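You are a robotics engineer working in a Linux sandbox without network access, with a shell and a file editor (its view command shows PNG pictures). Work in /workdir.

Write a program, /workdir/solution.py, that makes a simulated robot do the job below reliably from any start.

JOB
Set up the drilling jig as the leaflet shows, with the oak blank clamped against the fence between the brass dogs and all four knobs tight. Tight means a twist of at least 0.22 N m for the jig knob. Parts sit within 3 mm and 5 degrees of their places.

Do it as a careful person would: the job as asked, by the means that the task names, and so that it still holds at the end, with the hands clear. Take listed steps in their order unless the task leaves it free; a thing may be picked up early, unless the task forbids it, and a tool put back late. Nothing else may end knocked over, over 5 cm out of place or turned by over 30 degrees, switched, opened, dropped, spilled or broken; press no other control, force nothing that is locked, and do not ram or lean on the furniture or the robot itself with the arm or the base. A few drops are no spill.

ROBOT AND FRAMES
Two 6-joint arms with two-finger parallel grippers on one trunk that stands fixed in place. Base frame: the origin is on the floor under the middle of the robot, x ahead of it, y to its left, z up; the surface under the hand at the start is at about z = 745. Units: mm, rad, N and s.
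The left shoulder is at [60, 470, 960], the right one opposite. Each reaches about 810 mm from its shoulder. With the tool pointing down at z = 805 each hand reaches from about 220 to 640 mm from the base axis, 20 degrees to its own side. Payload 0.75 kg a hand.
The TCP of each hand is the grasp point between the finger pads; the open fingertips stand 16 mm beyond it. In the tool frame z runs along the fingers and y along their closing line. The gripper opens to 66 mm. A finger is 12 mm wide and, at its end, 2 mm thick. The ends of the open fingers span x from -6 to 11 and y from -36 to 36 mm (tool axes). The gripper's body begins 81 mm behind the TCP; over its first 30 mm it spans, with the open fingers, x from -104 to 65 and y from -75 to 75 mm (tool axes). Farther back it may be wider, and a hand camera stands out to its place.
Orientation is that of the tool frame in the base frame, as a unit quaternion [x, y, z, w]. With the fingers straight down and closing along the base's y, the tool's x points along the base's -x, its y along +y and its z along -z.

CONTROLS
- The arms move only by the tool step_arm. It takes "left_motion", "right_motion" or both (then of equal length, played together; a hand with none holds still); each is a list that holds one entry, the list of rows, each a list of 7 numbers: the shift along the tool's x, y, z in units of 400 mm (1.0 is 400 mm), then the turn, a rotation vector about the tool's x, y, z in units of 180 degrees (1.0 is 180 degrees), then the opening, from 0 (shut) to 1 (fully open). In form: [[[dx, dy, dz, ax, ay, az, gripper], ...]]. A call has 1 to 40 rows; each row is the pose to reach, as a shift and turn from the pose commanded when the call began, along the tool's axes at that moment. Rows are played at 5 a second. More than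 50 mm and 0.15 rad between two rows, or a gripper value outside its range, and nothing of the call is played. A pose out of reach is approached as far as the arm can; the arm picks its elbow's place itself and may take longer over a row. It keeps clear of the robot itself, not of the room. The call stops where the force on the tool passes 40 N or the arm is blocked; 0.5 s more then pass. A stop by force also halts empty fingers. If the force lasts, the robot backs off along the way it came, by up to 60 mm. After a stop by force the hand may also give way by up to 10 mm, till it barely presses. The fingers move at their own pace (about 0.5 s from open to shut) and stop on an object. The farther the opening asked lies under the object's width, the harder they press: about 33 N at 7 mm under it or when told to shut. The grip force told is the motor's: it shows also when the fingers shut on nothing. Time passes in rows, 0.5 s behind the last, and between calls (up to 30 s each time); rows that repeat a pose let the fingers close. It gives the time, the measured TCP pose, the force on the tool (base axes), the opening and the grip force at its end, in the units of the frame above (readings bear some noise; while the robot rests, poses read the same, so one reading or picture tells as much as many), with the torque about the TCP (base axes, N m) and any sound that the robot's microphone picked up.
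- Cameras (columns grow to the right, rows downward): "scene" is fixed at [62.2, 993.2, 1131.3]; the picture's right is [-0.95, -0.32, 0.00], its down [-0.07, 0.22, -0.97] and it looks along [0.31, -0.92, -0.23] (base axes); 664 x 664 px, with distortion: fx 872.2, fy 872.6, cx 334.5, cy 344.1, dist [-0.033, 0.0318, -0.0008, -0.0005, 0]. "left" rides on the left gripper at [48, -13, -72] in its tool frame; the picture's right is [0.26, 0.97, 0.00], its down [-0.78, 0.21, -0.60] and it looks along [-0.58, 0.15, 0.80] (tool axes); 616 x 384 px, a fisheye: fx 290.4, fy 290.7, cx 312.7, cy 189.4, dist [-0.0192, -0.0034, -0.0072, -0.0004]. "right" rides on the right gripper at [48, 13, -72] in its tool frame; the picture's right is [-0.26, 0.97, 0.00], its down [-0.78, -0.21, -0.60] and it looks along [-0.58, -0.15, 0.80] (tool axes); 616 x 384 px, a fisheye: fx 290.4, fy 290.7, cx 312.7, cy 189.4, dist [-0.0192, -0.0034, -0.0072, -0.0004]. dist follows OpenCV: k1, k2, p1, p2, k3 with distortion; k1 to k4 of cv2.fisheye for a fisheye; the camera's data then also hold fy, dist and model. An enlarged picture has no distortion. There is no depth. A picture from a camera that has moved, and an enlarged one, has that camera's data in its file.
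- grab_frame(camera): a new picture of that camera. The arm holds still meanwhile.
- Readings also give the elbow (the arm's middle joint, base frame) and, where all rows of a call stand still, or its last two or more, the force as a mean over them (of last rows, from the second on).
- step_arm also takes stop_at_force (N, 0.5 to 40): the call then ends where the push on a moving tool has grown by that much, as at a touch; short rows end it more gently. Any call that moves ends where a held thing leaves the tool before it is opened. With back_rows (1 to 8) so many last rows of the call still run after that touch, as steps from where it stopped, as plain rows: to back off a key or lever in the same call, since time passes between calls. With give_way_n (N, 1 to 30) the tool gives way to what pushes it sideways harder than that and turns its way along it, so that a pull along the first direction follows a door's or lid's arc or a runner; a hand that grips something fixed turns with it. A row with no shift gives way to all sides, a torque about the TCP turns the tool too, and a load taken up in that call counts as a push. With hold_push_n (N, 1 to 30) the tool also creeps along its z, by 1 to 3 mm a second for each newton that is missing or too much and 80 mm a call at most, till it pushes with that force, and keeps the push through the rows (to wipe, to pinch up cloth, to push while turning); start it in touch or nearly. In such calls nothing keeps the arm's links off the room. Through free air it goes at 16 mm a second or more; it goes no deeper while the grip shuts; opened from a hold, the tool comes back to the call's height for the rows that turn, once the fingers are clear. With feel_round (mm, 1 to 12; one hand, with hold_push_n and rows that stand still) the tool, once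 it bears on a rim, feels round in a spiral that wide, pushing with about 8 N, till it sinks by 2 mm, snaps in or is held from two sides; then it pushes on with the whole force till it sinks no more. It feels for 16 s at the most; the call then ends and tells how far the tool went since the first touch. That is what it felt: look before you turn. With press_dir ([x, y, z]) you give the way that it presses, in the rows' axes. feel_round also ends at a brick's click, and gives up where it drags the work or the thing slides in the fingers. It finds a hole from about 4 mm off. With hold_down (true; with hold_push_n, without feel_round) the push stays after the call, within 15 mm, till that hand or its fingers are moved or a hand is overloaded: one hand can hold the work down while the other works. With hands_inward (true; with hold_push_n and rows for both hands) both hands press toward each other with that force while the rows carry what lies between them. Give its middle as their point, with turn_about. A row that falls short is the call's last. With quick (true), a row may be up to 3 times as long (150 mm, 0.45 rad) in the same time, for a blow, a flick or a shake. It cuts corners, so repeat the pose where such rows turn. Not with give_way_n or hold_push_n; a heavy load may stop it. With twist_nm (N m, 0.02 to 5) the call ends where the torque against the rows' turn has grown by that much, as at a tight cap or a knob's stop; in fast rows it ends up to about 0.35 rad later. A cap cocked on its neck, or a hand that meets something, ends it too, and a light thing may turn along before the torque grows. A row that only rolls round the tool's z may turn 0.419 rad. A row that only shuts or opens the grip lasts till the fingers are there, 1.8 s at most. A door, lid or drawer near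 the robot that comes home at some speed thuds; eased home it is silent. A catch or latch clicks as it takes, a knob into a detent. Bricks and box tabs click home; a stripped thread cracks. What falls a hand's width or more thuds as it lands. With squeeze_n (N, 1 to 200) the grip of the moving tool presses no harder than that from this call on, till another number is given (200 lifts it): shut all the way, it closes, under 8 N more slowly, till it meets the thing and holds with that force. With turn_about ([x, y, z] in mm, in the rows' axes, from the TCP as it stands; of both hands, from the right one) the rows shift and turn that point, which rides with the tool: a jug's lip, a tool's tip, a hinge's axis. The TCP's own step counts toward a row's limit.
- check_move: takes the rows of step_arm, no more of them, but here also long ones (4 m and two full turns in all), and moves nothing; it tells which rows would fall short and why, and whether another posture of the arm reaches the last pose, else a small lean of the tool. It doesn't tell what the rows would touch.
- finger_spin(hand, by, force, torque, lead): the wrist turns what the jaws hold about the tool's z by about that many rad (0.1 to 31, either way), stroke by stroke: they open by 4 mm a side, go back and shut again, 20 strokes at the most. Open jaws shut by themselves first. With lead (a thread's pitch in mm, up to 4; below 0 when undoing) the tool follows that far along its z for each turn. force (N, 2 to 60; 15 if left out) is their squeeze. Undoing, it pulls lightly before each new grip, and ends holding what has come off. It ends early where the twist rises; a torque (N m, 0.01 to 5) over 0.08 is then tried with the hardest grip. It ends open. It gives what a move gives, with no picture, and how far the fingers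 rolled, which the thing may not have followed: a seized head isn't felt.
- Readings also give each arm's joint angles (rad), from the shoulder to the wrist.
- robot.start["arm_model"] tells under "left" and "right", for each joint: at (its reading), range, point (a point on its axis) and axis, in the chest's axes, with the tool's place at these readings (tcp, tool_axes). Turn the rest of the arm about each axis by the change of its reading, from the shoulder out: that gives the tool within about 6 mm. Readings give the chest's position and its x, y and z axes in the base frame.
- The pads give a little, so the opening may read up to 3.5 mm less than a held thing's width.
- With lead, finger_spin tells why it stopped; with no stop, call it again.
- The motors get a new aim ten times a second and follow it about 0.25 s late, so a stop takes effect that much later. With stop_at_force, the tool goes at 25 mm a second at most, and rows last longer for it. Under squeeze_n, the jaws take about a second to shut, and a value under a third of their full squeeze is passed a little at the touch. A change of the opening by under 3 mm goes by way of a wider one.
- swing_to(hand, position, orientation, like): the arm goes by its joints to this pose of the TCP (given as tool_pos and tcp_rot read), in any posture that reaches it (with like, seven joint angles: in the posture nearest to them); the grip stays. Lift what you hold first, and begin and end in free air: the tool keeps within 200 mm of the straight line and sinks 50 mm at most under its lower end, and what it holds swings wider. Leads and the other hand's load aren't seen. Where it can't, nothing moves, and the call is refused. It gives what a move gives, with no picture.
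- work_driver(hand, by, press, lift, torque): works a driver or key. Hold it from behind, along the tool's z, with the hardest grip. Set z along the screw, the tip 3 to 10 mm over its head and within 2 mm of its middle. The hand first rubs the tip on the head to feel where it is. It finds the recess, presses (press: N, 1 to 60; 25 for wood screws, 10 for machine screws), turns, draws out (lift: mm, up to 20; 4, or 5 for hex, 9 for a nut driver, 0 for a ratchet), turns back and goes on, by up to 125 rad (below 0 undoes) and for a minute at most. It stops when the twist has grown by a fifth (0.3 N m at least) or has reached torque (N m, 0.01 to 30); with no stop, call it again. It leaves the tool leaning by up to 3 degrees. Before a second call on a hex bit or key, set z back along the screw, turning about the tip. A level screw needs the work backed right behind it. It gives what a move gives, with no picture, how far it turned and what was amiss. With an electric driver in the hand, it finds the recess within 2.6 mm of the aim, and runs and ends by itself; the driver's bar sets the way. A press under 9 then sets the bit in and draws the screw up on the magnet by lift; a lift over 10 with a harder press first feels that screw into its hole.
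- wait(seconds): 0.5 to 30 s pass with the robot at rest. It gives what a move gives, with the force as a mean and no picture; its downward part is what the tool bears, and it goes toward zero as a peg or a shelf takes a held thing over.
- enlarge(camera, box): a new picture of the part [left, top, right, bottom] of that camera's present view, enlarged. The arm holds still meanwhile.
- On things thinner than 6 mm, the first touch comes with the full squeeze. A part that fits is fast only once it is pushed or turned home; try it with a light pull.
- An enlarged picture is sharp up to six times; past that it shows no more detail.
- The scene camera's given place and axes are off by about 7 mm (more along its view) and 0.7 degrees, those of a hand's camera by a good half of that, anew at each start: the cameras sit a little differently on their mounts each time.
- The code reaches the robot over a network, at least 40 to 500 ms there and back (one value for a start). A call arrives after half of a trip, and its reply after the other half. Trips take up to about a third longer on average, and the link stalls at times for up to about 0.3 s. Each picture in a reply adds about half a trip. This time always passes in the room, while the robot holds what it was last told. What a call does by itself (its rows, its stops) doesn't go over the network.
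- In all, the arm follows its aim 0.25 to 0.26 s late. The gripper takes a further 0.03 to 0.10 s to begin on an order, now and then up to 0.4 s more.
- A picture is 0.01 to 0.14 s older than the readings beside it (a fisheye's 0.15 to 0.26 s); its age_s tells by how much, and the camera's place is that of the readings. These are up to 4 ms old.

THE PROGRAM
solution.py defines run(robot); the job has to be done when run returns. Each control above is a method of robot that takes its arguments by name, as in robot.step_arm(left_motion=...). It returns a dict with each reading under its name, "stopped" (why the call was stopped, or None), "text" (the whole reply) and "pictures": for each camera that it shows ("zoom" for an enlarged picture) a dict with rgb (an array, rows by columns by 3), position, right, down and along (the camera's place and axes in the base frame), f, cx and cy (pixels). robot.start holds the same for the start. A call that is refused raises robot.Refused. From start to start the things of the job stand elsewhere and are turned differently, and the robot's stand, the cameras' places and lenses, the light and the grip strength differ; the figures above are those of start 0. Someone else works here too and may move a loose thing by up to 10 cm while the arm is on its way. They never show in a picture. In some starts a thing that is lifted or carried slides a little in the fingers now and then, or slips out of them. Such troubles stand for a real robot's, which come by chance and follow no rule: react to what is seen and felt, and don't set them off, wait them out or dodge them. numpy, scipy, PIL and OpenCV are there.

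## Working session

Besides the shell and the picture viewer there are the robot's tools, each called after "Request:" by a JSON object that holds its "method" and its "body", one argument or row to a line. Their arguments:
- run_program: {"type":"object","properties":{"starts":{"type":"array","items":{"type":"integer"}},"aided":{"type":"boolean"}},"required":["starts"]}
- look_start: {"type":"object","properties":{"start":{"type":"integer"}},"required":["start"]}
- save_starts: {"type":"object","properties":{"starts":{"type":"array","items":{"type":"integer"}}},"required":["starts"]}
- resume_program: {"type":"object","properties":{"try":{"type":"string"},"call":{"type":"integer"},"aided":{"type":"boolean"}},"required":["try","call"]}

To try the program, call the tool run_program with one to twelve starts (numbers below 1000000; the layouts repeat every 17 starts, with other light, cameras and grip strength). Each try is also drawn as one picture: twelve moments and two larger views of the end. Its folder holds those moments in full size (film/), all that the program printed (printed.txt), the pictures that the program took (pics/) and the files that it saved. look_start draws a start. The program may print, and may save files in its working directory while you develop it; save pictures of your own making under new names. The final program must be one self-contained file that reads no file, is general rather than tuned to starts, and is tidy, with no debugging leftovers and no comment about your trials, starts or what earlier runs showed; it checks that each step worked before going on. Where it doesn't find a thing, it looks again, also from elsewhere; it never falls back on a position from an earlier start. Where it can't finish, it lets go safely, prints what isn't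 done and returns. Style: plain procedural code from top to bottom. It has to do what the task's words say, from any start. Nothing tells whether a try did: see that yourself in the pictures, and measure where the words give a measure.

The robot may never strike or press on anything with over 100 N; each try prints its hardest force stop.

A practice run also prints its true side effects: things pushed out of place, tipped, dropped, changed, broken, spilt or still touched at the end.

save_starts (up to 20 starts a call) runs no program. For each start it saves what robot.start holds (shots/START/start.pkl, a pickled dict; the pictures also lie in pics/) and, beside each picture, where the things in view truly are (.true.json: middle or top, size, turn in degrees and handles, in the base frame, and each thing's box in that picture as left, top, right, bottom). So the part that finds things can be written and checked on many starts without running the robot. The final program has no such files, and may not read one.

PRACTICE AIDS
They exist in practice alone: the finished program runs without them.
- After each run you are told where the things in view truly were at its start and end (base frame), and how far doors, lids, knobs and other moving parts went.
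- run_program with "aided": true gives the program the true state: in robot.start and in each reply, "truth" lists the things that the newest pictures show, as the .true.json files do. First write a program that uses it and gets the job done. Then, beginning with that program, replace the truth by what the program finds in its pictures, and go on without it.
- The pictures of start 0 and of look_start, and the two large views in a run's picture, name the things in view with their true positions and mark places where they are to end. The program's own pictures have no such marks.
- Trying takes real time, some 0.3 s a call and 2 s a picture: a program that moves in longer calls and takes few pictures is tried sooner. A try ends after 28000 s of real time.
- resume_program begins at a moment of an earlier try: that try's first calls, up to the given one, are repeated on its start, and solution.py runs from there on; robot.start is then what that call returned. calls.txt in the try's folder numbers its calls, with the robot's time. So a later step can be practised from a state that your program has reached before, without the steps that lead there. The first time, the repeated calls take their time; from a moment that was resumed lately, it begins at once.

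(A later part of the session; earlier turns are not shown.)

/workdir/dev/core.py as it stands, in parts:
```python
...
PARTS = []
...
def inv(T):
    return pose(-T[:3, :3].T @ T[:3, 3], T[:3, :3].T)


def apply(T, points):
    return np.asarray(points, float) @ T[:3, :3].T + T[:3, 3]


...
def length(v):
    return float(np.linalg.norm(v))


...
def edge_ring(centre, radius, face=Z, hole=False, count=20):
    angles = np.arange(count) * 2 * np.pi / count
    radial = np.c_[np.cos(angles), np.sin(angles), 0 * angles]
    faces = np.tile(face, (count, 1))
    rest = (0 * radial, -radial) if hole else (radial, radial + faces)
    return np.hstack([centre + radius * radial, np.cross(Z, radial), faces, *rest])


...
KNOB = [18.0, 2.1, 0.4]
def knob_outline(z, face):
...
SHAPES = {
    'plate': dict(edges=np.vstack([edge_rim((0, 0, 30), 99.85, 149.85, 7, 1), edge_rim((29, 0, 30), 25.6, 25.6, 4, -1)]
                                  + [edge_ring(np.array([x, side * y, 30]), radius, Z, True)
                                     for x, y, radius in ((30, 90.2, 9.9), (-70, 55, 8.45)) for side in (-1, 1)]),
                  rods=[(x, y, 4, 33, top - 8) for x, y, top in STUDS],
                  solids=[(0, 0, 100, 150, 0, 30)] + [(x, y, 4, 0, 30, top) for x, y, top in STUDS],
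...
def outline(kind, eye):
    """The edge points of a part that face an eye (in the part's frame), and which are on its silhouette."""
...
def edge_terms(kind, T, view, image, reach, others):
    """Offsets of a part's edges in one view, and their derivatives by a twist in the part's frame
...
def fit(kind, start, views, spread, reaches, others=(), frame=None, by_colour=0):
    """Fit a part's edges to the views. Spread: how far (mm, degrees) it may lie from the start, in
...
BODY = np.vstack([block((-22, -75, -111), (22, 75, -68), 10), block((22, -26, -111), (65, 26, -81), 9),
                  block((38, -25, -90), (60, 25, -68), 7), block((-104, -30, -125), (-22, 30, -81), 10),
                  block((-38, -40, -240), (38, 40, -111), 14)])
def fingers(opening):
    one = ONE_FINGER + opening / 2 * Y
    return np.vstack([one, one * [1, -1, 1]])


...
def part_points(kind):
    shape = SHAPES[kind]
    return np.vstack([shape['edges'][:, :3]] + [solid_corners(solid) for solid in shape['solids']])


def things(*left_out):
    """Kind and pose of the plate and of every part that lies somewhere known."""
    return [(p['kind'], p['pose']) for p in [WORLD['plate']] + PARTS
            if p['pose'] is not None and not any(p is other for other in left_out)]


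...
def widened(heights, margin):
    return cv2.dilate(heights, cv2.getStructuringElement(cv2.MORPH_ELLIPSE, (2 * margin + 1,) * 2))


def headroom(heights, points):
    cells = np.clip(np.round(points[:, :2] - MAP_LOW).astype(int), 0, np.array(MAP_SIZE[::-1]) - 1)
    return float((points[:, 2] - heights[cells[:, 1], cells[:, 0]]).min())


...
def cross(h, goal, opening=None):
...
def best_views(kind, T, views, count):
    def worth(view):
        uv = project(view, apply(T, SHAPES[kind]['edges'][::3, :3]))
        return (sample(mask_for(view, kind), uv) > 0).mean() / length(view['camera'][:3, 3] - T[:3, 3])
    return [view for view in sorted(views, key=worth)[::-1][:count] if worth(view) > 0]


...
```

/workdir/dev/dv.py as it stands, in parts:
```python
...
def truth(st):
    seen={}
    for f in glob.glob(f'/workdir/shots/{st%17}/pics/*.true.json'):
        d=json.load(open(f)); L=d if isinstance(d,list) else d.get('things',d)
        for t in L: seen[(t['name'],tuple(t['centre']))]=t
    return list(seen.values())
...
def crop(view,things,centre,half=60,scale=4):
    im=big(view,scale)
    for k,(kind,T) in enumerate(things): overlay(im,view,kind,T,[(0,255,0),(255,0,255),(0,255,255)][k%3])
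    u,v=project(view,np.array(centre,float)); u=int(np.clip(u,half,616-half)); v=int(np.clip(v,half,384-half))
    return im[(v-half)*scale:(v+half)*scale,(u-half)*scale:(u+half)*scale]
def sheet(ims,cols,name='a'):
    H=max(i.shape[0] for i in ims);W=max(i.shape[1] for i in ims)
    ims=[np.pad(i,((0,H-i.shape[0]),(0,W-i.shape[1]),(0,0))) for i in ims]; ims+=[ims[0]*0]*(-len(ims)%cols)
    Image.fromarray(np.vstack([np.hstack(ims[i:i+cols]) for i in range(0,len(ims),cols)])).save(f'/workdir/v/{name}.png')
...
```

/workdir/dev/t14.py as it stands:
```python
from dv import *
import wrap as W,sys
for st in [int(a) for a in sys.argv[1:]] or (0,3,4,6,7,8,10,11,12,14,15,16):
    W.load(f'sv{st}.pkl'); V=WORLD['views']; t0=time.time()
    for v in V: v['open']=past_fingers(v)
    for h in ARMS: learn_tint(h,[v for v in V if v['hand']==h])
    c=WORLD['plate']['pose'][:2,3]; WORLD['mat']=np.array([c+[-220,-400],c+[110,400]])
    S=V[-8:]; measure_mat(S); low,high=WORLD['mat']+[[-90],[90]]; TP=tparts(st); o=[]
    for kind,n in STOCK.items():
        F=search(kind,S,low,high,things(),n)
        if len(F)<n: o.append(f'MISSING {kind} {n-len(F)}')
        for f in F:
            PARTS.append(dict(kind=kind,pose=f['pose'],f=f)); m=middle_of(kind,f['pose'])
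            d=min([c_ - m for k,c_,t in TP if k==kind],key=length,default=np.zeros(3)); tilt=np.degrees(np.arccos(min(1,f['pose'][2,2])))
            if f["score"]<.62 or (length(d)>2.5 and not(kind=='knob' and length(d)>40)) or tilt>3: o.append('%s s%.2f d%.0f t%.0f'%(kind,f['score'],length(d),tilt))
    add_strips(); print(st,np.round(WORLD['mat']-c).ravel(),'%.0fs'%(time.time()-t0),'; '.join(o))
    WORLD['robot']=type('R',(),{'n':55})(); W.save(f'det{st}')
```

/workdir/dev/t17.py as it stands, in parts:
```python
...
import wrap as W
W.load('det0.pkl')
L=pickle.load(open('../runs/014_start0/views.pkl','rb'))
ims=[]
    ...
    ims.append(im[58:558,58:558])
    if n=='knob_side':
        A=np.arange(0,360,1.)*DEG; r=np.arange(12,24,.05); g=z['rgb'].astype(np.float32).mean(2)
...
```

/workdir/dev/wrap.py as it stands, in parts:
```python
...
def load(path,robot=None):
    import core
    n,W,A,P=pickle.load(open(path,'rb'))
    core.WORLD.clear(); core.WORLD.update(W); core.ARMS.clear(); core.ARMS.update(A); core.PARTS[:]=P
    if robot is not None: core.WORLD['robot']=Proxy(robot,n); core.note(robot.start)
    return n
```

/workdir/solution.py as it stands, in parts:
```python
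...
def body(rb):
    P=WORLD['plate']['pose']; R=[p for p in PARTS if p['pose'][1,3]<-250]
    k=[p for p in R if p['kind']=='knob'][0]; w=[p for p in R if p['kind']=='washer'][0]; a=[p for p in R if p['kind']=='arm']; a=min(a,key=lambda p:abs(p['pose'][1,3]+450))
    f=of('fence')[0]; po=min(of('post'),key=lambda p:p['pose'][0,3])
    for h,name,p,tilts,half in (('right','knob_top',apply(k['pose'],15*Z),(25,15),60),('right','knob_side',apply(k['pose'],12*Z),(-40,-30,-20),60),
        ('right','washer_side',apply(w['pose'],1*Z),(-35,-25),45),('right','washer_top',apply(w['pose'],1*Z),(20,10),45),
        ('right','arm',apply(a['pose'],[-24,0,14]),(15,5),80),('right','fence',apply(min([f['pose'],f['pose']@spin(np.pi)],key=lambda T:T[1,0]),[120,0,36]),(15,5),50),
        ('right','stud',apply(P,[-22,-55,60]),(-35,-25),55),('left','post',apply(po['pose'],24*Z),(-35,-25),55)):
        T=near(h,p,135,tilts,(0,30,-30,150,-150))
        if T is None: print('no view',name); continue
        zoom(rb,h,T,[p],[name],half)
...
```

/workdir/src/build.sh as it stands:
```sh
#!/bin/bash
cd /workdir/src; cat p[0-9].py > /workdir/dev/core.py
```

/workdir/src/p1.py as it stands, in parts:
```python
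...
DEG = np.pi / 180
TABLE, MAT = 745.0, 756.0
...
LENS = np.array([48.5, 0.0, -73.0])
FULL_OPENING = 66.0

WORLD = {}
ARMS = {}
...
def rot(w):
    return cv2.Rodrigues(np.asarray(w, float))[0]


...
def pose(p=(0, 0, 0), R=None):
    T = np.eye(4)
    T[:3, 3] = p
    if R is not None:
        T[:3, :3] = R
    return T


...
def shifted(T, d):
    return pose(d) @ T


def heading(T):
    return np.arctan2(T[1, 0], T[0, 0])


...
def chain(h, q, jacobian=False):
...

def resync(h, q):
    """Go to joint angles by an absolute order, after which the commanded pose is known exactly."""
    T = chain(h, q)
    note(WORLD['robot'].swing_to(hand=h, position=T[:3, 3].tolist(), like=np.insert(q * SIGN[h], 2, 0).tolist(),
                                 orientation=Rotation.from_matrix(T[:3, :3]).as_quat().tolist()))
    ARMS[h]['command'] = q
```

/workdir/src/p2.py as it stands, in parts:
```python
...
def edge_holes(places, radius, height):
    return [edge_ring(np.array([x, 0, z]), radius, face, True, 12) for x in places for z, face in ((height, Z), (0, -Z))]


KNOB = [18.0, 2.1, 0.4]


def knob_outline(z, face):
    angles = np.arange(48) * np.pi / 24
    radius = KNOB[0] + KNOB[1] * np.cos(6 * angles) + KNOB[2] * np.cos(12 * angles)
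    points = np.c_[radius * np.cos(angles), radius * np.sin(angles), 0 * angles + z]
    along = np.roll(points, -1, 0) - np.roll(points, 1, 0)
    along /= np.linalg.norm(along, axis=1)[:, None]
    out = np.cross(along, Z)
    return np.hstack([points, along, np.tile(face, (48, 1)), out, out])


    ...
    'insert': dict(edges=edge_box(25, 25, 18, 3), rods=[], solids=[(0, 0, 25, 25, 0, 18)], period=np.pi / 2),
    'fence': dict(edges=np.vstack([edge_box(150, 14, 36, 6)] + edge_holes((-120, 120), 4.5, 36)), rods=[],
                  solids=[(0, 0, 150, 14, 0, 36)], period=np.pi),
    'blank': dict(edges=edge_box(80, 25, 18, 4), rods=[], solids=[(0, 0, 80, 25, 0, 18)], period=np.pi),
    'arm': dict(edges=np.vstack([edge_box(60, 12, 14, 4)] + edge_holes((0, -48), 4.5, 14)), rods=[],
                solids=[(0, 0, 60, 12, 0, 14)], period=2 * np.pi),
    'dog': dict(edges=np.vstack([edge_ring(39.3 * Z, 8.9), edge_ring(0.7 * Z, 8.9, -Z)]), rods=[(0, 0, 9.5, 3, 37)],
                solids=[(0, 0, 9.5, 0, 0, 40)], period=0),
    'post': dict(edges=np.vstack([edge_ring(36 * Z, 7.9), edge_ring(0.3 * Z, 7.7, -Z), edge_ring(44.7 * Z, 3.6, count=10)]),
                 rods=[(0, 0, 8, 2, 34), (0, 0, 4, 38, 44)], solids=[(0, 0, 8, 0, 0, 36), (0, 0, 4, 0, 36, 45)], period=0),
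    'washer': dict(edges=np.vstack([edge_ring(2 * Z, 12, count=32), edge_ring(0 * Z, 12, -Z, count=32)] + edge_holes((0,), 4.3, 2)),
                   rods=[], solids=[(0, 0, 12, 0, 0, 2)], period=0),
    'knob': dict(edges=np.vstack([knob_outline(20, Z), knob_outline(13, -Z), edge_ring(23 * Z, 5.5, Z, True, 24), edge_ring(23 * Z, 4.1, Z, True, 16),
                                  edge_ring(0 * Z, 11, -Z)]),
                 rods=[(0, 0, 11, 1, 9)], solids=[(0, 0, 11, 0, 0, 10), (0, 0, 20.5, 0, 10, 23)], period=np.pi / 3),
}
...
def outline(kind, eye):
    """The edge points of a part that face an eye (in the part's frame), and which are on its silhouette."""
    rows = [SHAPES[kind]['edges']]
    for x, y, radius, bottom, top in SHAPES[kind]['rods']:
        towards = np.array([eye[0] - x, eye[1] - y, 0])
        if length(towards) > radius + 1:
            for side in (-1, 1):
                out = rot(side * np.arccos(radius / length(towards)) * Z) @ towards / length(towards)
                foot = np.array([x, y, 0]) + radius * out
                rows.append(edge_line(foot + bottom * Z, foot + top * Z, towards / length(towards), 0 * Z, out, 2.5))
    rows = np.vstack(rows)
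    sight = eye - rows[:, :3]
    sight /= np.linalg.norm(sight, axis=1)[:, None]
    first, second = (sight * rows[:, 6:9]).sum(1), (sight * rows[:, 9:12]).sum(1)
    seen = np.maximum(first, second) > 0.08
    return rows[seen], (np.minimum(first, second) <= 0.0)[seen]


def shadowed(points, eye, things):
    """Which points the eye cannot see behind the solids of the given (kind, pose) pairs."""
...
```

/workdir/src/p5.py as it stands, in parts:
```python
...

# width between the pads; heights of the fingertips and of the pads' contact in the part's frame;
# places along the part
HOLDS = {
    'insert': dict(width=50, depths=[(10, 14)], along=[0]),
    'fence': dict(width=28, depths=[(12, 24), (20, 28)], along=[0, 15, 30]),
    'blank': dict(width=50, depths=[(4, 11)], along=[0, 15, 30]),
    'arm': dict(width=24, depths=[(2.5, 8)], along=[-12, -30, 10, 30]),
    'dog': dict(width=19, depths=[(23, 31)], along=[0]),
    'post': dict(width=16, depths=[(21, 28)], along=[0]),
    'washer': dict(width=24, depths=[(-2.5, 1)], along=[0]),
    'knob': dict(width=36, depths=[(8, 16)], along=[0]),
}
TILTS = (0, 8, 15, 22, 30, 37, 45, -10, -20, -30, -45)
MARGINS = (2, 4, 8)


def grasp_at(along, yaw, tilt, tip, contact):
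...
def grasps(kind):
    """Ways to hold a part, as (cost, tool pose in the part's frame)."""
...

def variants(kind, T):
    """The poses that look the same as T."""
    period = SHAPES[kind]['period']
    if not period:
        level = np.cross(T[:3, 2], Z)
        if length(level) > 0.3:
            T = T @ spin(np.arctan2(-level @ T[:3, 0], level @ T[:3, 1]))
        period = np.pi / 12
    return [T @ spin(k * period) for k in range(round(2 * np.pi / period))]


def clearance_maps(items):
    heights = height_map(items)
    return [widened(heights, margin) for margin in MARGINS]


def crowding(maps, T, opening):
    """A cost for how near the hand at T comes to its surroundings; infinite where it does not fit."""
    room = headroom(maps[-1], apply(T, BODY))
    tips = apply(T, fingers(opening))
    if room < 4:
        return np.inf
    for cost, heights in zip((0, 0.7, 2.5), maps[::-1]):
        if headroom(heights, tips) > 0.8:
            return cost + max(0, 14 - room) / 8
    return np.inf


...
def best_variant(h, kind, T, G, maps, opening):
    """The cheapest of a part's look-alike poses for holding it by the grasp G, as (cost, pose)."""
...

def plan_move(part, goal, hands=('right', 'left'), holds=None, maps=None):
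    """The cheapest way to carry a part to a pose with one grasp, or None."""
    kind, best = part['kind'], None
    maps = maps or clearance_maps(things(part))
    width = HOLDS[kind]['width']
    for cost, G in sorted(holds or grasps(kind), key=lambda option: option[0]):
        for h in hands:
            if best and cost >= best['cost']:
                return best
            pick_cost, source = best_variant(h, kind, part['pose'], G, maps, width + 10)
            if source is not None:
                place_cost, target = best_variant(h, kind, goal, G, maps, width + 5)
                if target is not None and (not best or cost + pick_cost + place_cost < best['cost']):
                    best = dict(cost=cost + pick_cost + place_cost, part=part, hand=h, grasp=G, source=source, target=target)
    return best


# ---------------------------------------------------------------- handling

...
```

View /workdir/v/a.png

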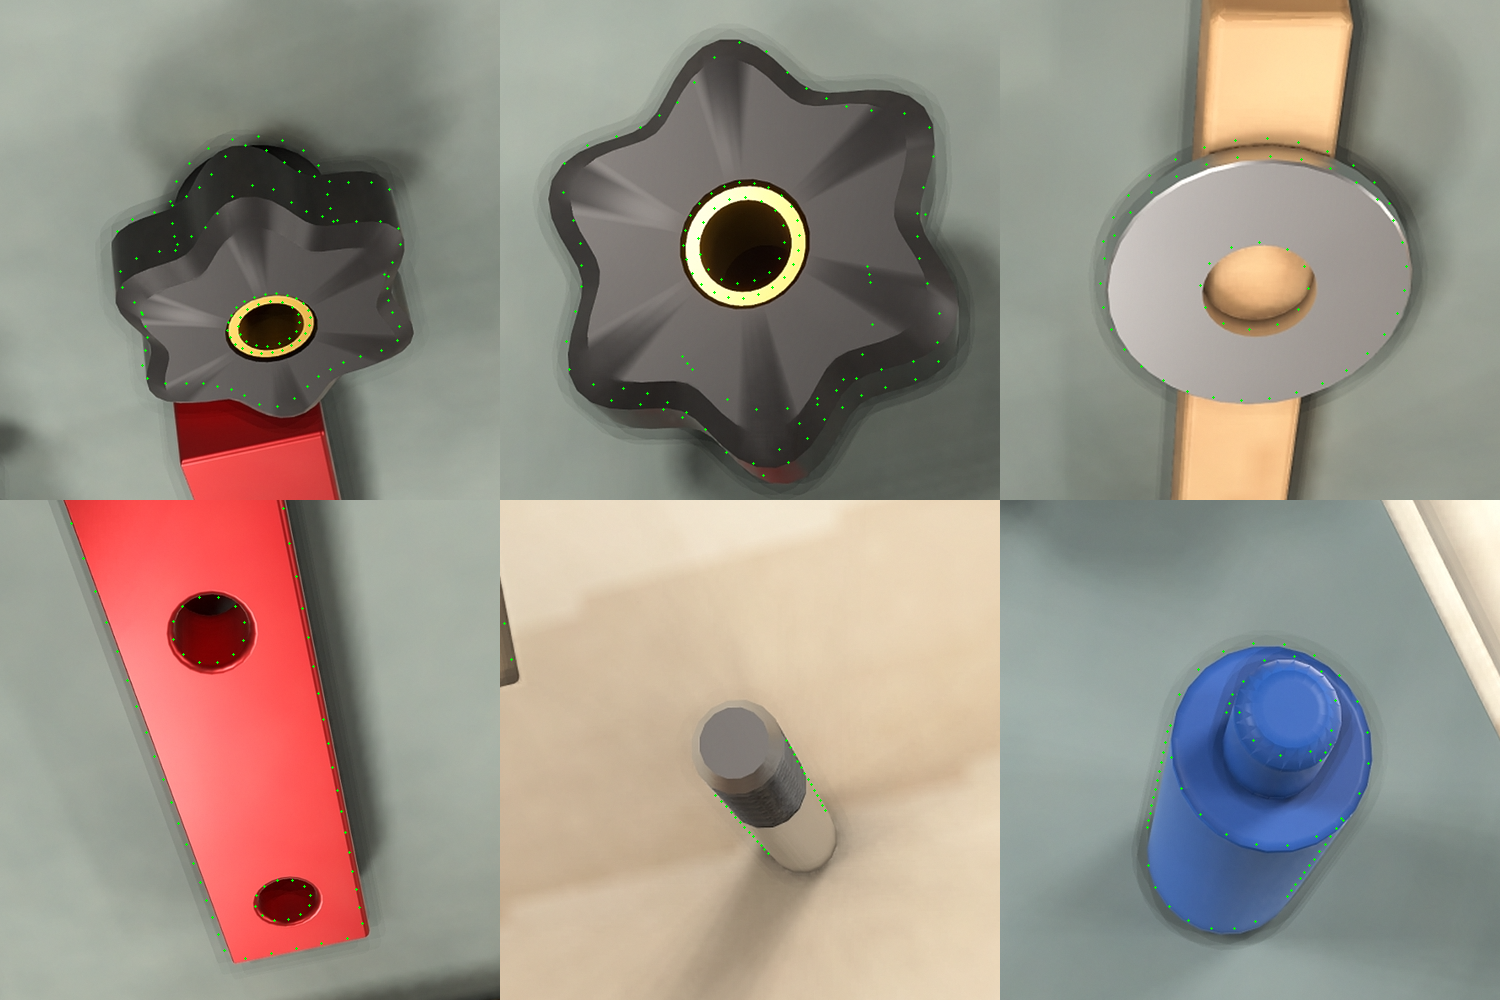

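```bash
cd /workdir/dev; cat > t18.py <<'E'
from dv import *
import wrap as W
W.load('det0.pkl')
L=pickle.load(open('../runs/014_start0/views.pkl','rb'))
fish=core.project
def proj(v,P):
    if v['dist'] is not None: return fish(v,P)
    Q=apply(inv(v['camera']),P); return np.stack([Q[...,0]/Q[...,2]*v['f']+v['cx'],Q[...,1]/Q[...,2]*v['f']+v['cy']],-1)
core.project=proj
def zv(v,z):
    o=dict(v); o.update(rgb=cv2.GaussianBlur(z['rgb'],(0,0),1),f=z['f'],cx=z['cx'],cy=z['cy'],dist=None,clear=np.ones((616,616),np.uint8),open=np.ones((616,616),np.uint8)); return o
def ko(z,face,r0,a,b):
    core.KNOB[:]=[r0,a,b]; return knob_outline(z,face)
def knob(p):
    SHAPES['knob'].update(edges=np.vstack([ko(p[3],Z,*p[:3]),ko(p[4],-Z,*p[:3]),edge_ring(p[8]*Z,p[6],Z,True,24),edge_ring(p[8]*Z,p[7],Z,True,16),edge_ring(0*Z,p[5],-Z)]),rods=[(0,0,p[5],1,9)])
def post(p):
    SHAPES['post'].update(edges=np.vstack([edge_ring(p[0]*Z,p[1]),edge_ring(p[2]*Z,p[3],-Z),edge_ring(p[4]*Z,p[5],count=14)]),rods=[(0,0,p[6],2,34),(0,0,p[7],38,43)])
ims=[]
for kind,build,p,names in (('knob',knob,[19.,2.,0.,21.,12.5,10.3,5.6,4.2,23.],('knob_top','knob_side')),('post',post,[36,7.9,.5,7.8,44,4.3,8,4.5],('post',))):
    V=[(zv(v,z),min([q for q in PARTS if q['kind']==kind],key=lambda q:length(q['pose'][:3,3]-c))['pose']) for n,v,z,c in L if n in names]
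    def score(p,show=False):
        build(p); s=0
        for v,T in V:
            f=fit(kind,T,[v],(4,4,.1,.2,.2,6),(24,14,8,5,4,3)); J,o,fo,n=edge_terms(kind,f['pose'],v,v['rgb'].astype(np.float32),5,())
            s+=(fo*np.exp(-(o/2)**2)).sum()/len(o)
            if show:
                im=v['rgb'].copy(); rows,_=outline(kind,apply(inv(f['pose']),v['camera'][:3,3]))
                for u,w in proj(v,apply(f['pose'],rows[:,:3])): cv2.circle(im,(int(round(u)),int(round(w))),1,(0,255,0),-1)
                ims.append(im[58:558,58:558])
        return s
    p=np.array(p,float); best=score(p)
    for step in (.8,.4,.2,.1):
        for rep in range(2):
            for k in range(len(p)):
                for s in (step,-step):
                    q=p.copy(); q[k]+=s; c=score(q)
                    if c>best+1e-3: best,p=c,q
    print(kind,p,best); score(p,True)
sheet(ims,3)
E
python t18.py
```

```text
knob [18.6  2.3  0.  21.6 12.5 10.5  5.7  4.3 23.1] 1.625846727476827
post [36.8  7.9  0.3  7.9 43.8  5.1  8.   4.5] 0.7999575217378767
```

View /workdir/v/a.png

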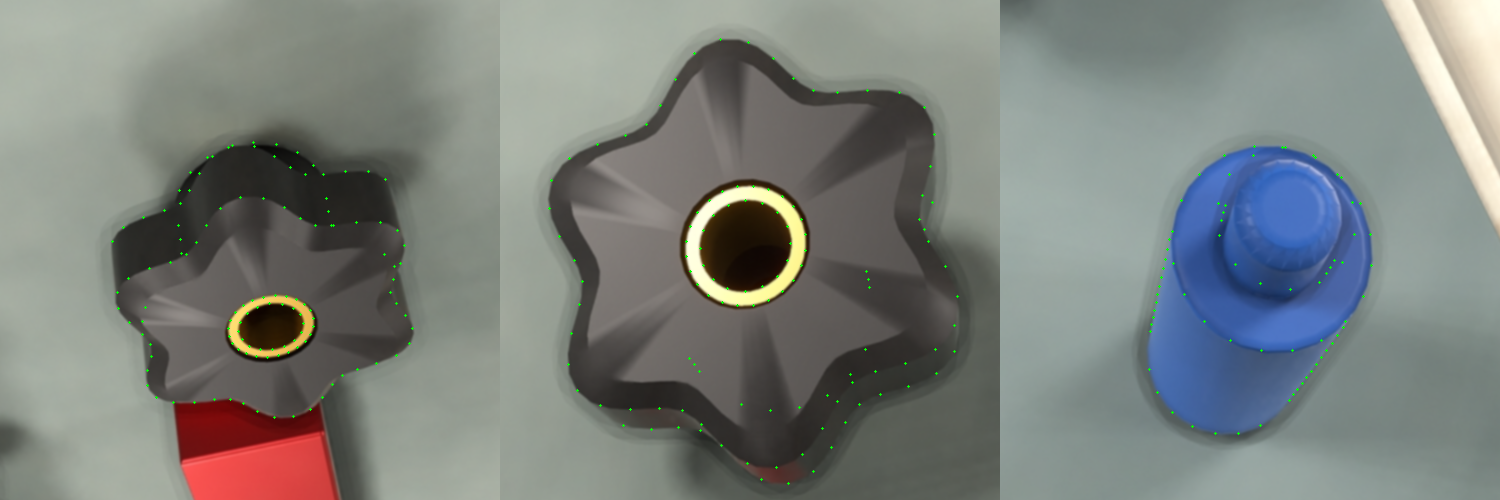

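```bash
cd /workdir/src; python - <<'E'
import re
s=open('p2.py').read()
s=s.replace("""KNOB = [18.0, 2.1, 0.4]


""","")
s=s.replace("radius = KNOB[0] + KNOB[1] * np.cos(6 * angles) + KNOB[2] * np.cos(12 * angles)","radius = 18.6 + 2.3 * np.cos(6 * angles)")
s=s.replace("edge_holes((-120, 120), 4.5, 36)","edge_holes((-120, 120), 4.9, 36)").replace("edge_holes((0, -48), 4.5, 14)","edge_holes((0, -48), 5.1, 14)").replace("edge_holes((0,), 4.3, 2)","edge_holes((0,), 4.5, 2)")
s=s.replace("edge_ring(36 * Z, 7.9), edge_ring(0.3 * Z, 7.7, -Z), edge_ring(44.7 * Z, 3.6, count=10)","edge_ring(36 * Z, 7.9), edge_ring(0.3 * Z, 7.8, -Z), edge_ring(43.6 * Z, 4.2, count=10)").replace("(0, 0, 4, 38, 44)]","(0, 0, 4.4, 37, 43)]").replace("(0, 0, 4, 0, 36, 45)","(0, 0, 4.4, 0, 36, 45)")
s=s.replace("""knob_outline(20, Z), knob_outline(13, -Z), edge_ring(23 * Z, 5.5, Z, True, 24), edge_ring(23 * Z, 4.1, Z, True, 16),
                                  edge_ring(0 * Z, 11, -Z)]),
                 rods=[(0, 0, 11, 1, 9)], solids=[(0, 0, 11, 0, 0, 10), (0, 0, 20.5, 0, 10, 23)]""","""knob_outline(21.6, Z), knob_outline(12.5, -Z), edge_ring(23 * Z, 5.8, Z, True, 24),
                                  edge_ring(23 * Z, 4.2, Z, True, 16), edge_ring(0 * Z, 10.5, -Z)]),
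                 rods=[(0, 0, 10.5, 1, 9)], solids=[(0, 0, 10.5, 0, 0, 12), (0, 0, 20.5, 0, 12, 23)]""")
s=s.replace("edge_ring(39.3 * Z, 8.9), edge_ring(0.7 * Z, 8.9, -Z)","edge_ring(39.6 * Z, 9.1), edge_ring(0.4 * Z, 9.1, -Z)")
# self-occlusion of the knob's hub
s=s.replace("""    seen = np.maximum(first, second) > 0.08
""","""    seen = np.maximum(first, second) > 0.08
    if kind == 'knob':
        at_grip = rows[:, :2] + sight[:, :2] * ((14 - rows[:, 2:3]) / np.maximum(sight[:, 2:], 0.05))
        seen &= (rows[:, 2] > 12) | (np.linalg.norm(at_grip, axis=1) > 20)
""")
open('p2.py','w').write(s)
s=open('p1.py').read()
s=s.replace("FULL_OPENING = 66.0\n","FULL_OPENING = 66.0\nSTIFFNESS = np.array([23.0, 50, 60, 19, 19, 8]) * 1000\n")
s=s.replace('''def resync(h, q):''','''def effort(h, force, point=(0, 0, 0), torque=(0, 0, 0)):
    """How far the commands must lead the soft joints to exert a force at a point of the tool, and a torque."""
    T, J = chain(h, ARMS[h]['q'], True)
    return J.T @ np.r_[force, torque + np.cross(T[:3, :3] @ point, force)] / STIFFNESS


def resync(h, q):''')
open('p1.py','w').write(s)
s=open('p5.py').read()
a=s.index('def plan_move('); b=s.index('# ---------------------------------------------------------------- handling')
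s=s[:a]+'''def holds_at(kind, T, maps, gap_width):
    """For each hand and grasp that works on a part at T, the cost and the look-alike pose to use."""
    options = {(h, k): best_variant(h, kind, T, G, maps, min(HOLDS[kind]['width'] + gap_width, FULL_OPENING))
               for k, (_, G) in enumerate(GRASPS[kind]) for h in ARMS}
    return {key: option for key, option in options.items() if option[1] is not None}


def carry_plan(part, sources, targets):
    """The cheapest grasp that works at both ends of a carry."""
    plans = [dict(cost=GRASPS[part['kind']][k][0] + cost + targets[h, k][0] + part.get('failed', []).count((h, k)) * 1.5,
                  part=part, hand=h, key=(h, k), grasp=GRASPS[part['kind']][k][1], source=source, target=targets[h, k][1])
             for (h, k), (cost, source) in sources.items() if (h, k) in targets]
    return min(plans, key=lambda plan: plan['cost'], default=dict(cost=np.inf))


def free_spots(kind, maps, count):
    """Level poses on the mat with room all round, spread evenly."""
    (x0, y0), (x1, y1) = WORLD['mat']
    footing = apply(pose(R=np.diag([1, 1, 0])), part_points(kind))
    yaws = np.arange(0, min(SHAPES[kind]['period'], np.pi), np.pi / 6) if SHAPES[kind]['solids'][0][3] else [0.0]
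    spots = []
    for x in np.arange(x0 + 25, x1 - 24, 15):
        for y in np.arange(y0 + 25, y1 - 24, 15):
            for yaw in yaws:
                T = pose([x, y, MAT], rot(yaw * Z))
                points = apply(T, footing)
                if headroom(maps[-1], points) > -1 and np.all(points[:, :2] > [x0, y0]) and np.all(points[:, :2] < [x1, y1]):
                    spots.append(T)
    chosen, apart = [], np.full(len(spots), np.inf)
    marks = np.array([[*T[:2, 3], 90 * np.cos(2 * heading(T)), 90 * np.sin(2 * heading(T))] for T in spots])
    for _ in range(min(count, len(spots))):
        chosen.append(int(apart.argmax()))
        apart = np.minimum(apart, np.linalg.norm(marks - marks[chosen[-1]], axis=1))
    return [spots[k] for k in chosen]


def plan_for(part, goal):
    """Carry a part to its goal with one grasp if that is easy, or else first to a spot where it can be taken anew."""
    kind, maps = part['kind'], clearance_maps(things(part))
    sources, targets = holds_at(kind, part['pose'], maps, 10), holds_at(kind, goal, maps, 5)
    best = carry_plan(part, sources, targets)
    if best['cost'] > EASY and kind != 'washer' and sources and targets:
        for spot in free_spots(kind, maps, 50):
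            there = holds_at(kind, spot, maps, 10)
            first = carry_plan(part, sources, there)
            cost = 0.6 * first['cost'] + carry_plan(dict(kind=kind), there, targets)['cost'] + 2.5 + 2 * part.get('staged', 0)
            if cost < best['cost']:
                best = dict(first, cost=cost, staging=True)
    return best


'''+s[b:]
s=s.replace('''def variants(kind, T):''','''GRASPS = {kind: grasps(kind) for kind in HOLDS}


def variants(kind, T):''')
s=s.replace("MARGINS = (2, 4, 8)\n","MARGINS = (2, 4, 8)\nEASY = 6.5\n")
s=s.replace("""# width between the pads; heights of the fingertips and of the pads' contact in the part's frame;
# places along the part""","""# width between the pads; weight (N); heights of the fingertips and of the pads' contact in the
# part's frame; places along the part""")
for k,w in (('insert',.3),('fence',1.7),('blank',1.0),('arm',1.0),('dog',.9),('post',.2),('washer',0.0),('knob',.3)):
    s=re.sub(r"('%s': dict\(width=\d+), "%k,r"\1, weight=%s, "%w,s)
s=s.replace("depths=[(-2.5, 1)]","depths=[(-3, 1)]").replace("depths=[(8, 16)]","depths=[(9, 17)]")
a=s.index('# ---------------------------------------------------------------- handling')
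open('p5.py','w').write(s[:a].rstrip()+'\n'); open('p6.py','w').write('\n\n'+s[a:])
E
./build.sh; cd ../dev; python t14.py; cat > t19.py <<'E'
from dv import *
import wrap as W,sys
STEPS=[('insert',[(29,0,21,0)],-9),('fence',[(70,0,30,90)],0),('washer',[(70,-120,70,0),(70,120,70,0)],-4),('knob',[(70,-120,79,0),(70,120,79,0)],-11),('dog',[(30,-90.2,10,0),(30,90.2,10,0)],0),('blank',[(11,0,30,90)],0),('post',[(-70,-55,12,0),(-70,55,12,0)],0),('arm',[(-22,-55,48,0),(-22,55,48,0)],0),('washer',[(-22,-55,66,0),(-22,55,66,0)],-4),('knob',[(-22,-55,75,0),(-22,55,75,0)],-11)]
def tl(T): return np.degrees(np.arccos(-T[2,2]))
for st in [int(a) for a in sys.argv[1:]] or (0,3,4,6,7,8,10,11,12,14,15,16):
    W.load(f'det{st}.pkl'); P=WORLD['plate']['pose']; o=[]; t0=time.time()
    for kind,goals,dz in STEPS:
        for g in goals:
            G=P@pose(g[:3],rot(g[3]*DEG*Z)); free=[p for p in PARTS if p['kind']==kind and not p.get('done')]
            if not free: o.append(kind+':none'); continue
            free=sorted(free,key=lambda p:abs(p['pose'][1,3]-P[1,3]-2.5*g[1]))
            p=free[0]; pl=plan_for(p,G)
            if pl['cost']==np.inf: o.append(kind.upper()+':FAIL')
            else:
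                s='%s:%s%.0f/%.0f c%.0f'%(kind[:2],pl['hand'][0],tl(pl['source']@pl['grasp']),tl(pl['target']@pl['grasp']),pl['cost'])
                if pl.get('staging'):
                    p['pose']=pl['target']; p['staged']=1; pl=plan_for(p,G); s+='>%s%.0f'%(pl['hand'][0],tl(pl['target']@pl['grasp']))
                o.append(s)
            p['done']=1; p['pose']=shifted(G,dz*Z+(20*X if kind=='blank' else 0))
    print(st,'%.0fs'%(time.time()-t0),' '.join(o))
E
python t19.py
```

```text
0 [-219. -401.  121.  399.] 10s 
3 [-219. -401.  121.  399.] 10s arm s0.92 d2 t10; arm s0.88 d1 t5; post s0.75 d0 t90
4 [-219. -401.  121.  399.] 10s arm s0.75 d2 t28
6 [-219. -401.  121.  399.] 11s blank s0.90 d1 t5; arm s0.89 d2 t10; post s0.60 d0 t0; post s0.58 d2 t0; washer s0.58 d3 t0
7 [-219. -401.  121.  399.] 11s arm s0.81 d1 t90; knob s0.59 d75 t0
8 [-219. -401.  121.  399.] 11s blank s0.84 d3 t1; arm s0.83 d1 t13
10 [-219. -401.  121.  399.] 10s MISSING blank 1; arm s0.66 d4 t9; MISSING knob 1; knob s0.79 d3 t0; MISSING washer 1; washer s0.78 d3 t0
11 [-219. -401.  121.  399.] 10s 
12 [-219. -398.  121.  402.] 9s post s0.67 d3 t1
14 [-219. -401.  121.  399.] 10s arm s0.91 d1 t9
15 [-219. -401.  121.  399.] 11s dog s0.81 d4 t1; post s0.62 d1 t90
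16 [-219. -401.  121.  399.] 10s 
0 6s in:r22/22 c3 fe:r0/0 c0 wa:r0/0 c0 wa:r22/22 c2 kn:r0/0 c0 kn:r22/22 c2 do:l15/15 c4>r10 do:l37/37 c5 BLANK:FAIL po:l0/0 c3>r0 po:l30/30 c3 ar:r0/0 c0 ARM:FAIL wa:r0/0 c0 wa:r0/0 c0 kn:r0/0 c0 kn:l37/37 c4
3 4s in:r15/15 c2 fe:r0/0 c0 wa:r0/0 c0 wa:r22/22 c2 kn:r0/0 c0 kn:r22/22 c2 do:l22/22 c4>r10 do:l37/37 c5 BLANK:FAIL POST:FAIL po:l30/30 c2 ar:r5/10 c3 ar:r10/0 c1 wa:r0/0 c0 wa:r0/0 c0 kn:r0/0 c0 kn:r30/30 c3
4 5s INSERT:FAIL fe:r37/37 c8 wa:r8/8 c1 wa:l30/30 c3 kn:r15/15 c1 kn:l30/30 c3 do:l15/15 c4>r10 do:l37/37 c4 BLANK:FAIL po:r0/0 c0 po:l15/15 c1 ARM:FAIL ar:r15/15 c3 wa:r0/0 c0 wa:l22/22 c2 kn:r0/0 c0 kn:l30/30 c3
6 8s in:l22/22 c5>r15 fe:r15/15 c2 wa:r0/0 c0 wa:r30/30 c3 kn:r0/0 c0 kn:r30/30 c3 do:l30/30 c5>r10 do:l22/22 c5>r22 BLANK:FAIL po:l0/0 c3>r0 po:l37/37 c3 ar:r0/0 c0 ar:r10/0 c1 wa:r0/0 c0 wa:r8/8 c0 kn:r0/0 c0 kn:l45/45 c5
7 4s in:r22/22 c3 fe:r0/0 c0 wa:r0/0 c0 wa:r15/15 c2 kn:r0/0 c0 kn:r22/22 c2 do:l22/22 c4>r10 do:l37/37 c5 BLANK:FAIL po:r30/30 c3 po:l30/30 c2 ar:r0/0 c0 ARM:FAIL wa:r0/0 c0 wa:r0/0 c0 kn:r0/0 c0 kn:r37/37 c4
8 5s in:r0/0 c0 fe:r8/8 c1 wa:r0/0 c0 wa:r22/22 c2 kn:r0/0 c0 kn:r22/22 c2 do:r45/45 c6 do:l22/22 c5>r22 BLANK:FAIL po:l30/30 c4>r0 po:r30/30 c3 ar:r0/0 c0 ar:r13/0 c2 wa:r0/0 c0 wa:r0/0 c0 kn:r0/0 c0 kn:r30/30 c3
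10 6s in:l15/15 c6>r22 fe:r20/20 c3 wa:r0/0 c0 wa:r30/30 c3 kn:r8/8 c0 kn:r37/37 c4 do:l30/30 c5>r10 do:l22/22 c5>r22 blank:none po:r0/0 c0 po:l37/37 c3 ar:r8/8 c2 ARM:FAIL wa:r8/8 c1 washer:none kn:l0/0 c3>r0 knob:none
11 1s in:r0/0 c0 fe:r0/0 c0 wa:r0/0 c0 wa:r8/8 c0 kn:r0/0 c0 kn:r8/8 c1 do:r22/22 c2 do:r30/30 c2 BLANK:FAIL po:r45/45 c5 po:r22/22 c1 ar:r0/0 c0 ar:r0/0 c0 wa:r0/0 c0 wa:r0/0 c0 kn:r0/0 c0 kn:r8/8 c0
12 3s in:r15/15 c1 fe:r0/0 c0 wa:r0/0 c0 wa:r15/15 c2 kn:r0/0 c0 kn:r22/22 c2 do:l22/22 c4>r10 do:l37/37 c5 BLANK:FAIL po:r30/30 c4 po:l30/30 c3 ar:r0/0 c0 ar:r0/0 c0 wa:r0/0 c0 wa:r8/8 c0 kn:r0/0 c0 kn:l37/37 c4
14 4s in:r30/30 c5>r0 fe:r8/8 c1 wa:r0/0 c0 wa:r22/22 c2 kn:r0/0 c0 kn:r30/30 c2 do:r45/45 c6 do:l30/30 c5>r10 BLANK:FAIL po:r0/0 c0 po:r15/15 c1 ar:r17/8 c1 ar:r0/0 c1 wa:r0/0 c0 wa:r0/0 c0 kn:r0/0 c0 kn:r37/37 c4
15 3s in:r8/8 c1 fe:r30/30 c3 wa:r0/0 c0 wa:r37/37 c4 kn:r8/8 c0 kn:r45/45 c4 do:l16/15 c5>r10 do:l37/37 c4 BLANK:FAIL POST:FAIL po:l22/22 c2 ar:r0/0 c0 ar:r8/8 c1 wa:r0/0 c0 wa:r22/22 c3 kn:r0/0 c0 kn:l37/37 c4
16 3s in:r15/15 c2 fe:r30/30 c6 wa:r8/8 c0 wa:l30/30 c3 kn:r8/8 c1 kn:l30/30 c3 do:l15/15 c4>r10 do:l30/30 c4 BLANK:FAIL po:l37/37 c4 po:l15/15 c1 ar:r0/0 c0 ar:r15/15 c2 wa:r0/0 c0 wa:l22/22 c2 kn:r0/0 c0 kn:l22/22 c2
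```

```bash
cd /workdir/src; python - <<'E'
s=open('p5.py').read()
s=s.replace("MARGINS = (2, 4, 8)\n","MARGINS = {10: 0.0, 6: 0.5, 3: 1.5, 1: 3.5}\n")
s=s.replace('''def crowding(maps, T, opening):
    """A cost for how near the hand at T comes to its surroundings; infinite where it does not fit."""
    room = headroom(maps[-1], apply(T, BODY))
    tips = apply(T, fingers(opening))
    if room < 4:
        return np.inf
    for cost, heights in zip((0, 0.7, 2.5), maps[::-1]):
        if headroom(heights, tips) > 0.8:
            return cost + max(0, 14 - room) / 8
    return np.inf''','''def crowding(maps, T, opening):
    """A cost for how near the hand at T comes to its surroundings; infinite where it does not fit."""
    room = headroom(maps[6], apply(T, BODY))
    if room < 4:
        return np.inf
    tips = apply(T, fingers(opening))
    for margin, cost in MARGINS.items():
        if headroom(maps[margin], tips) > 0.5:
            return cost + max(0, 14 - room) / 8
    return np.inf''')
s=s.replace("return [widened(heights, margin) for margin in MARGINS]","return {margin: widened(heights, margin) for margin in MARGINS}")
s=s.replace("headroom(maps[-1], points)","headroom(maps[10], points)")
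s=s.replace("def holds_at(kind, T, maps, gap_width):","def holds_at(kind, T, maps):").replace("min(HOLDS[kind]['width'] + gap_width, FULL_OPENING))","HOLDS[kind]['width'] + 4)")
s=s.replace("maps, 10), holds_at(kind, goal, maps, 5)","maps), holds_at(kind, goal, maps)").replace("holds_at(kind, spot, maps, 10)","holds_at(kind, spot, maps)")
s=s.replace("depths=[(4, 11)], along","depths=[(7, 12.5)], along").replace("depths=[(2.5, 8)]","depths=[(2.5, 8), (6.5, 10.5)]")
open('p5.py','w').write(s)
E
./build.sh; cd ../dev; sed -i 's/(11,0,30,90)\],0)/(11,0,38,90)],-8)/' t19.py; sed -i "s/o.append(kind.upper()+':FAIL')/M=clearance_maps(things(p)); o.append(kind.upper()+':FAIL%d,%d'%(len(holds_at(kind,p['pose'],M)),len(holds_at(kind,G,M)))+str(np.round(p['pose'][:3,3])))/; s/^                o.append(s)/                if pl['cost']>4.5 or kind=='blank': o.append(s)/" t19.py; python t19.py
```

```text
0 6s do:l45/45 c5 bl:r0/0 c2 ar:r8/8 c5
3 4s do:l45/45 c5 bl:r8/8 c3 POST:FAIL0,11[249.   9. 753.]
4 5s INSERT:FAIL10,2[487. 149. 755.] fe:r37/37 c8 bl:r15/15 c3 ARM:FAIL0,106[ 661. -405.  752.]
6 8s bl:r5/0 c2 kn:l45/45 c5
7 4s do:l45/45 c5 bl:r0/0 c2 ARM:FAIL0,131[ 370. -583.  756.]
8 6s do:r45/45 c6 bl:r1/0 c2
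10 7s INSERT:FAIL9,6[512.  53. 755.] blank:none washer:none knob:none
11 2s bl:r0/0 c2 po:r45/45 c5
12 4s do:l45/45 c5 bl:r0/0 c2
14 5s do:r45/45 c6 bl:r0/0 c2
15 4s wa:r37/37 c5 do:l37/37 c5 bl:r8/8 c3 POST:FAIL0,11[295. 104. 753.]
16 4s fe:r30/30 c6 bl:r15/15 c3
```

```bash
cd /workdir/dev; cat > t20.py <<'E'
from dv import *
import wrap as W
ims=[]
for st,kind,near in ((4,'arm',[661,-405,752]),(7,'arm',[370,-583,756]),(3,'post',[249,9,753]),(15,'post',[295,104,753])):
    W.load(f'det{st}.pkl'); p=min([q for q in PARTS if q['kind']==kind],key=lambda q:length(q['pose'][:3,3]-near))
    print(st,np.round(p['pose'][:3],2).tolist(),WORLD['mat'].round())
    for v in best_views(kind,p['pose'],WORLD['views'],2): ims.append(crop(v,[(kind,p['pose'])],p['pose'][:3,3],95,2))
sheet(ims,4)
W.load('det4.pkl'); p=[q for q in PARTS if q['kind']=='insert'][0]; M=clearance_maps(things(p)); G=WORLD['plate']['pose']@pose([29,0,21])
print({k:round(v[0],1) for k,v in holds_at('insert',G,M).items()},{k:round(v[0],1) for k,v in holds_at('insert',p['pose'],M).items()})
S=free_spots('insert',M,50); print(len(S),[ (np.round(s[:2,3]).tolist()) for s in S[:50:4]])
for st in range(17):
    print(st,[(t['name'][:9],np.round(t['centre']).astype(int).tolist(),t['yaw']) for t in truth(st) if t['name'] in('red clamp arm','blue heel post') and abs(t['centre'][2]-(763 if 'arm' in t['name'] else 778))>.8])
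E
python t20.py
```

```text
4 [[-0.15, -0.87, 0.46, 661.02], [0.99, -0.14, 0.07, -405.04], [0.0, 0.47, 0.88, 752.39]] [[ 304. -473.]
 [ 644.  327.]]
7 [[1.0, -0.01, 0.04, 369.72], [0.04, -0.0, -1.0, -582.6], [0.01, 1.0, -0.0, 756.13]] [[ 253. -573.]
 [ 593.  227.]]
3 [[0.0, 0.08, -1.0, 249.1], [0.0, -1.0, -0.08, 9.1], [-1.0, 0.0, -0.0, 752.71]] [[ 251. -571.]
 [ 591.  229.]]
15 [[-0.0, 0.01, -1.0, 295.35], [0.0, -1.0, -0.01, 103.96], [-1.0, -0.0, 0.0, 752.63]] [[ 297. -520.]
 [ 637.  280.]]
{('right', 3): np.float64(1.3), ('right', 8): np.float64(1.5)} {('left', 0): np.float64(0.1), ('left', 1): np.float64(0.1), ('left', 2): np.float64(0.2), ('left', 3): np.float64(0.2), ('left', 4): np.float64(0.4), ('left', 5): np.float64(0.6), ('left', 6): np.float64(1.6), ('left', 7): np.float64(0.1), ('left', 8): np.float64(0.3), ('left', 9): np.float64(1.4)}
50 [[434.0, -388.0], [524.0, -268.0], [524.0, -433.0], [584.0, 137.0], [449.0, -358.0], [584.0, 137.0], [494.0, 137.0], [449.0, -328.0], [584.0, 197.0], [479.0, -268.0], [449.0, 182.0], [479.0, 182.0], [539.0, 167.0]]
0 [('red clamp', [367, -590, 752], -90.0)]
1 []
2 [('blue heel', [353, 303, 767], -13.0)]
3 [('red clamp', [385, -593, 759], 64.0), ('blue heel', [226, 6, 753], -85.0), ('red clamp', [636, -443, 758], 103.0)]
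4 [('red clamp', [660, -403, 757], 9.0), ('blue heel', [287, 40, 767], -150.0), ('red clamp', [412, -494, 752], -81.0)]
5 []
6 [('red clamp', [501, -589, 760], -124.0)]
7 [('red clamp', [369, -587, 757], 2.0)]
8 [('red clamp', [412, -638, 759], 74.0)]
9 []
10 []
11 []
12 [('blue heel', [241, 178, 767], -178.0)]
13 []
14 [('red clamp', [484, -628, 762], 12.0), ('blue heel', [286, -70, 767], 40.0), ('red clamp', [384, -648, 752], -106.0)]
15 [('blue heel', [276, 103, 753], -89.0)]
16 []
```

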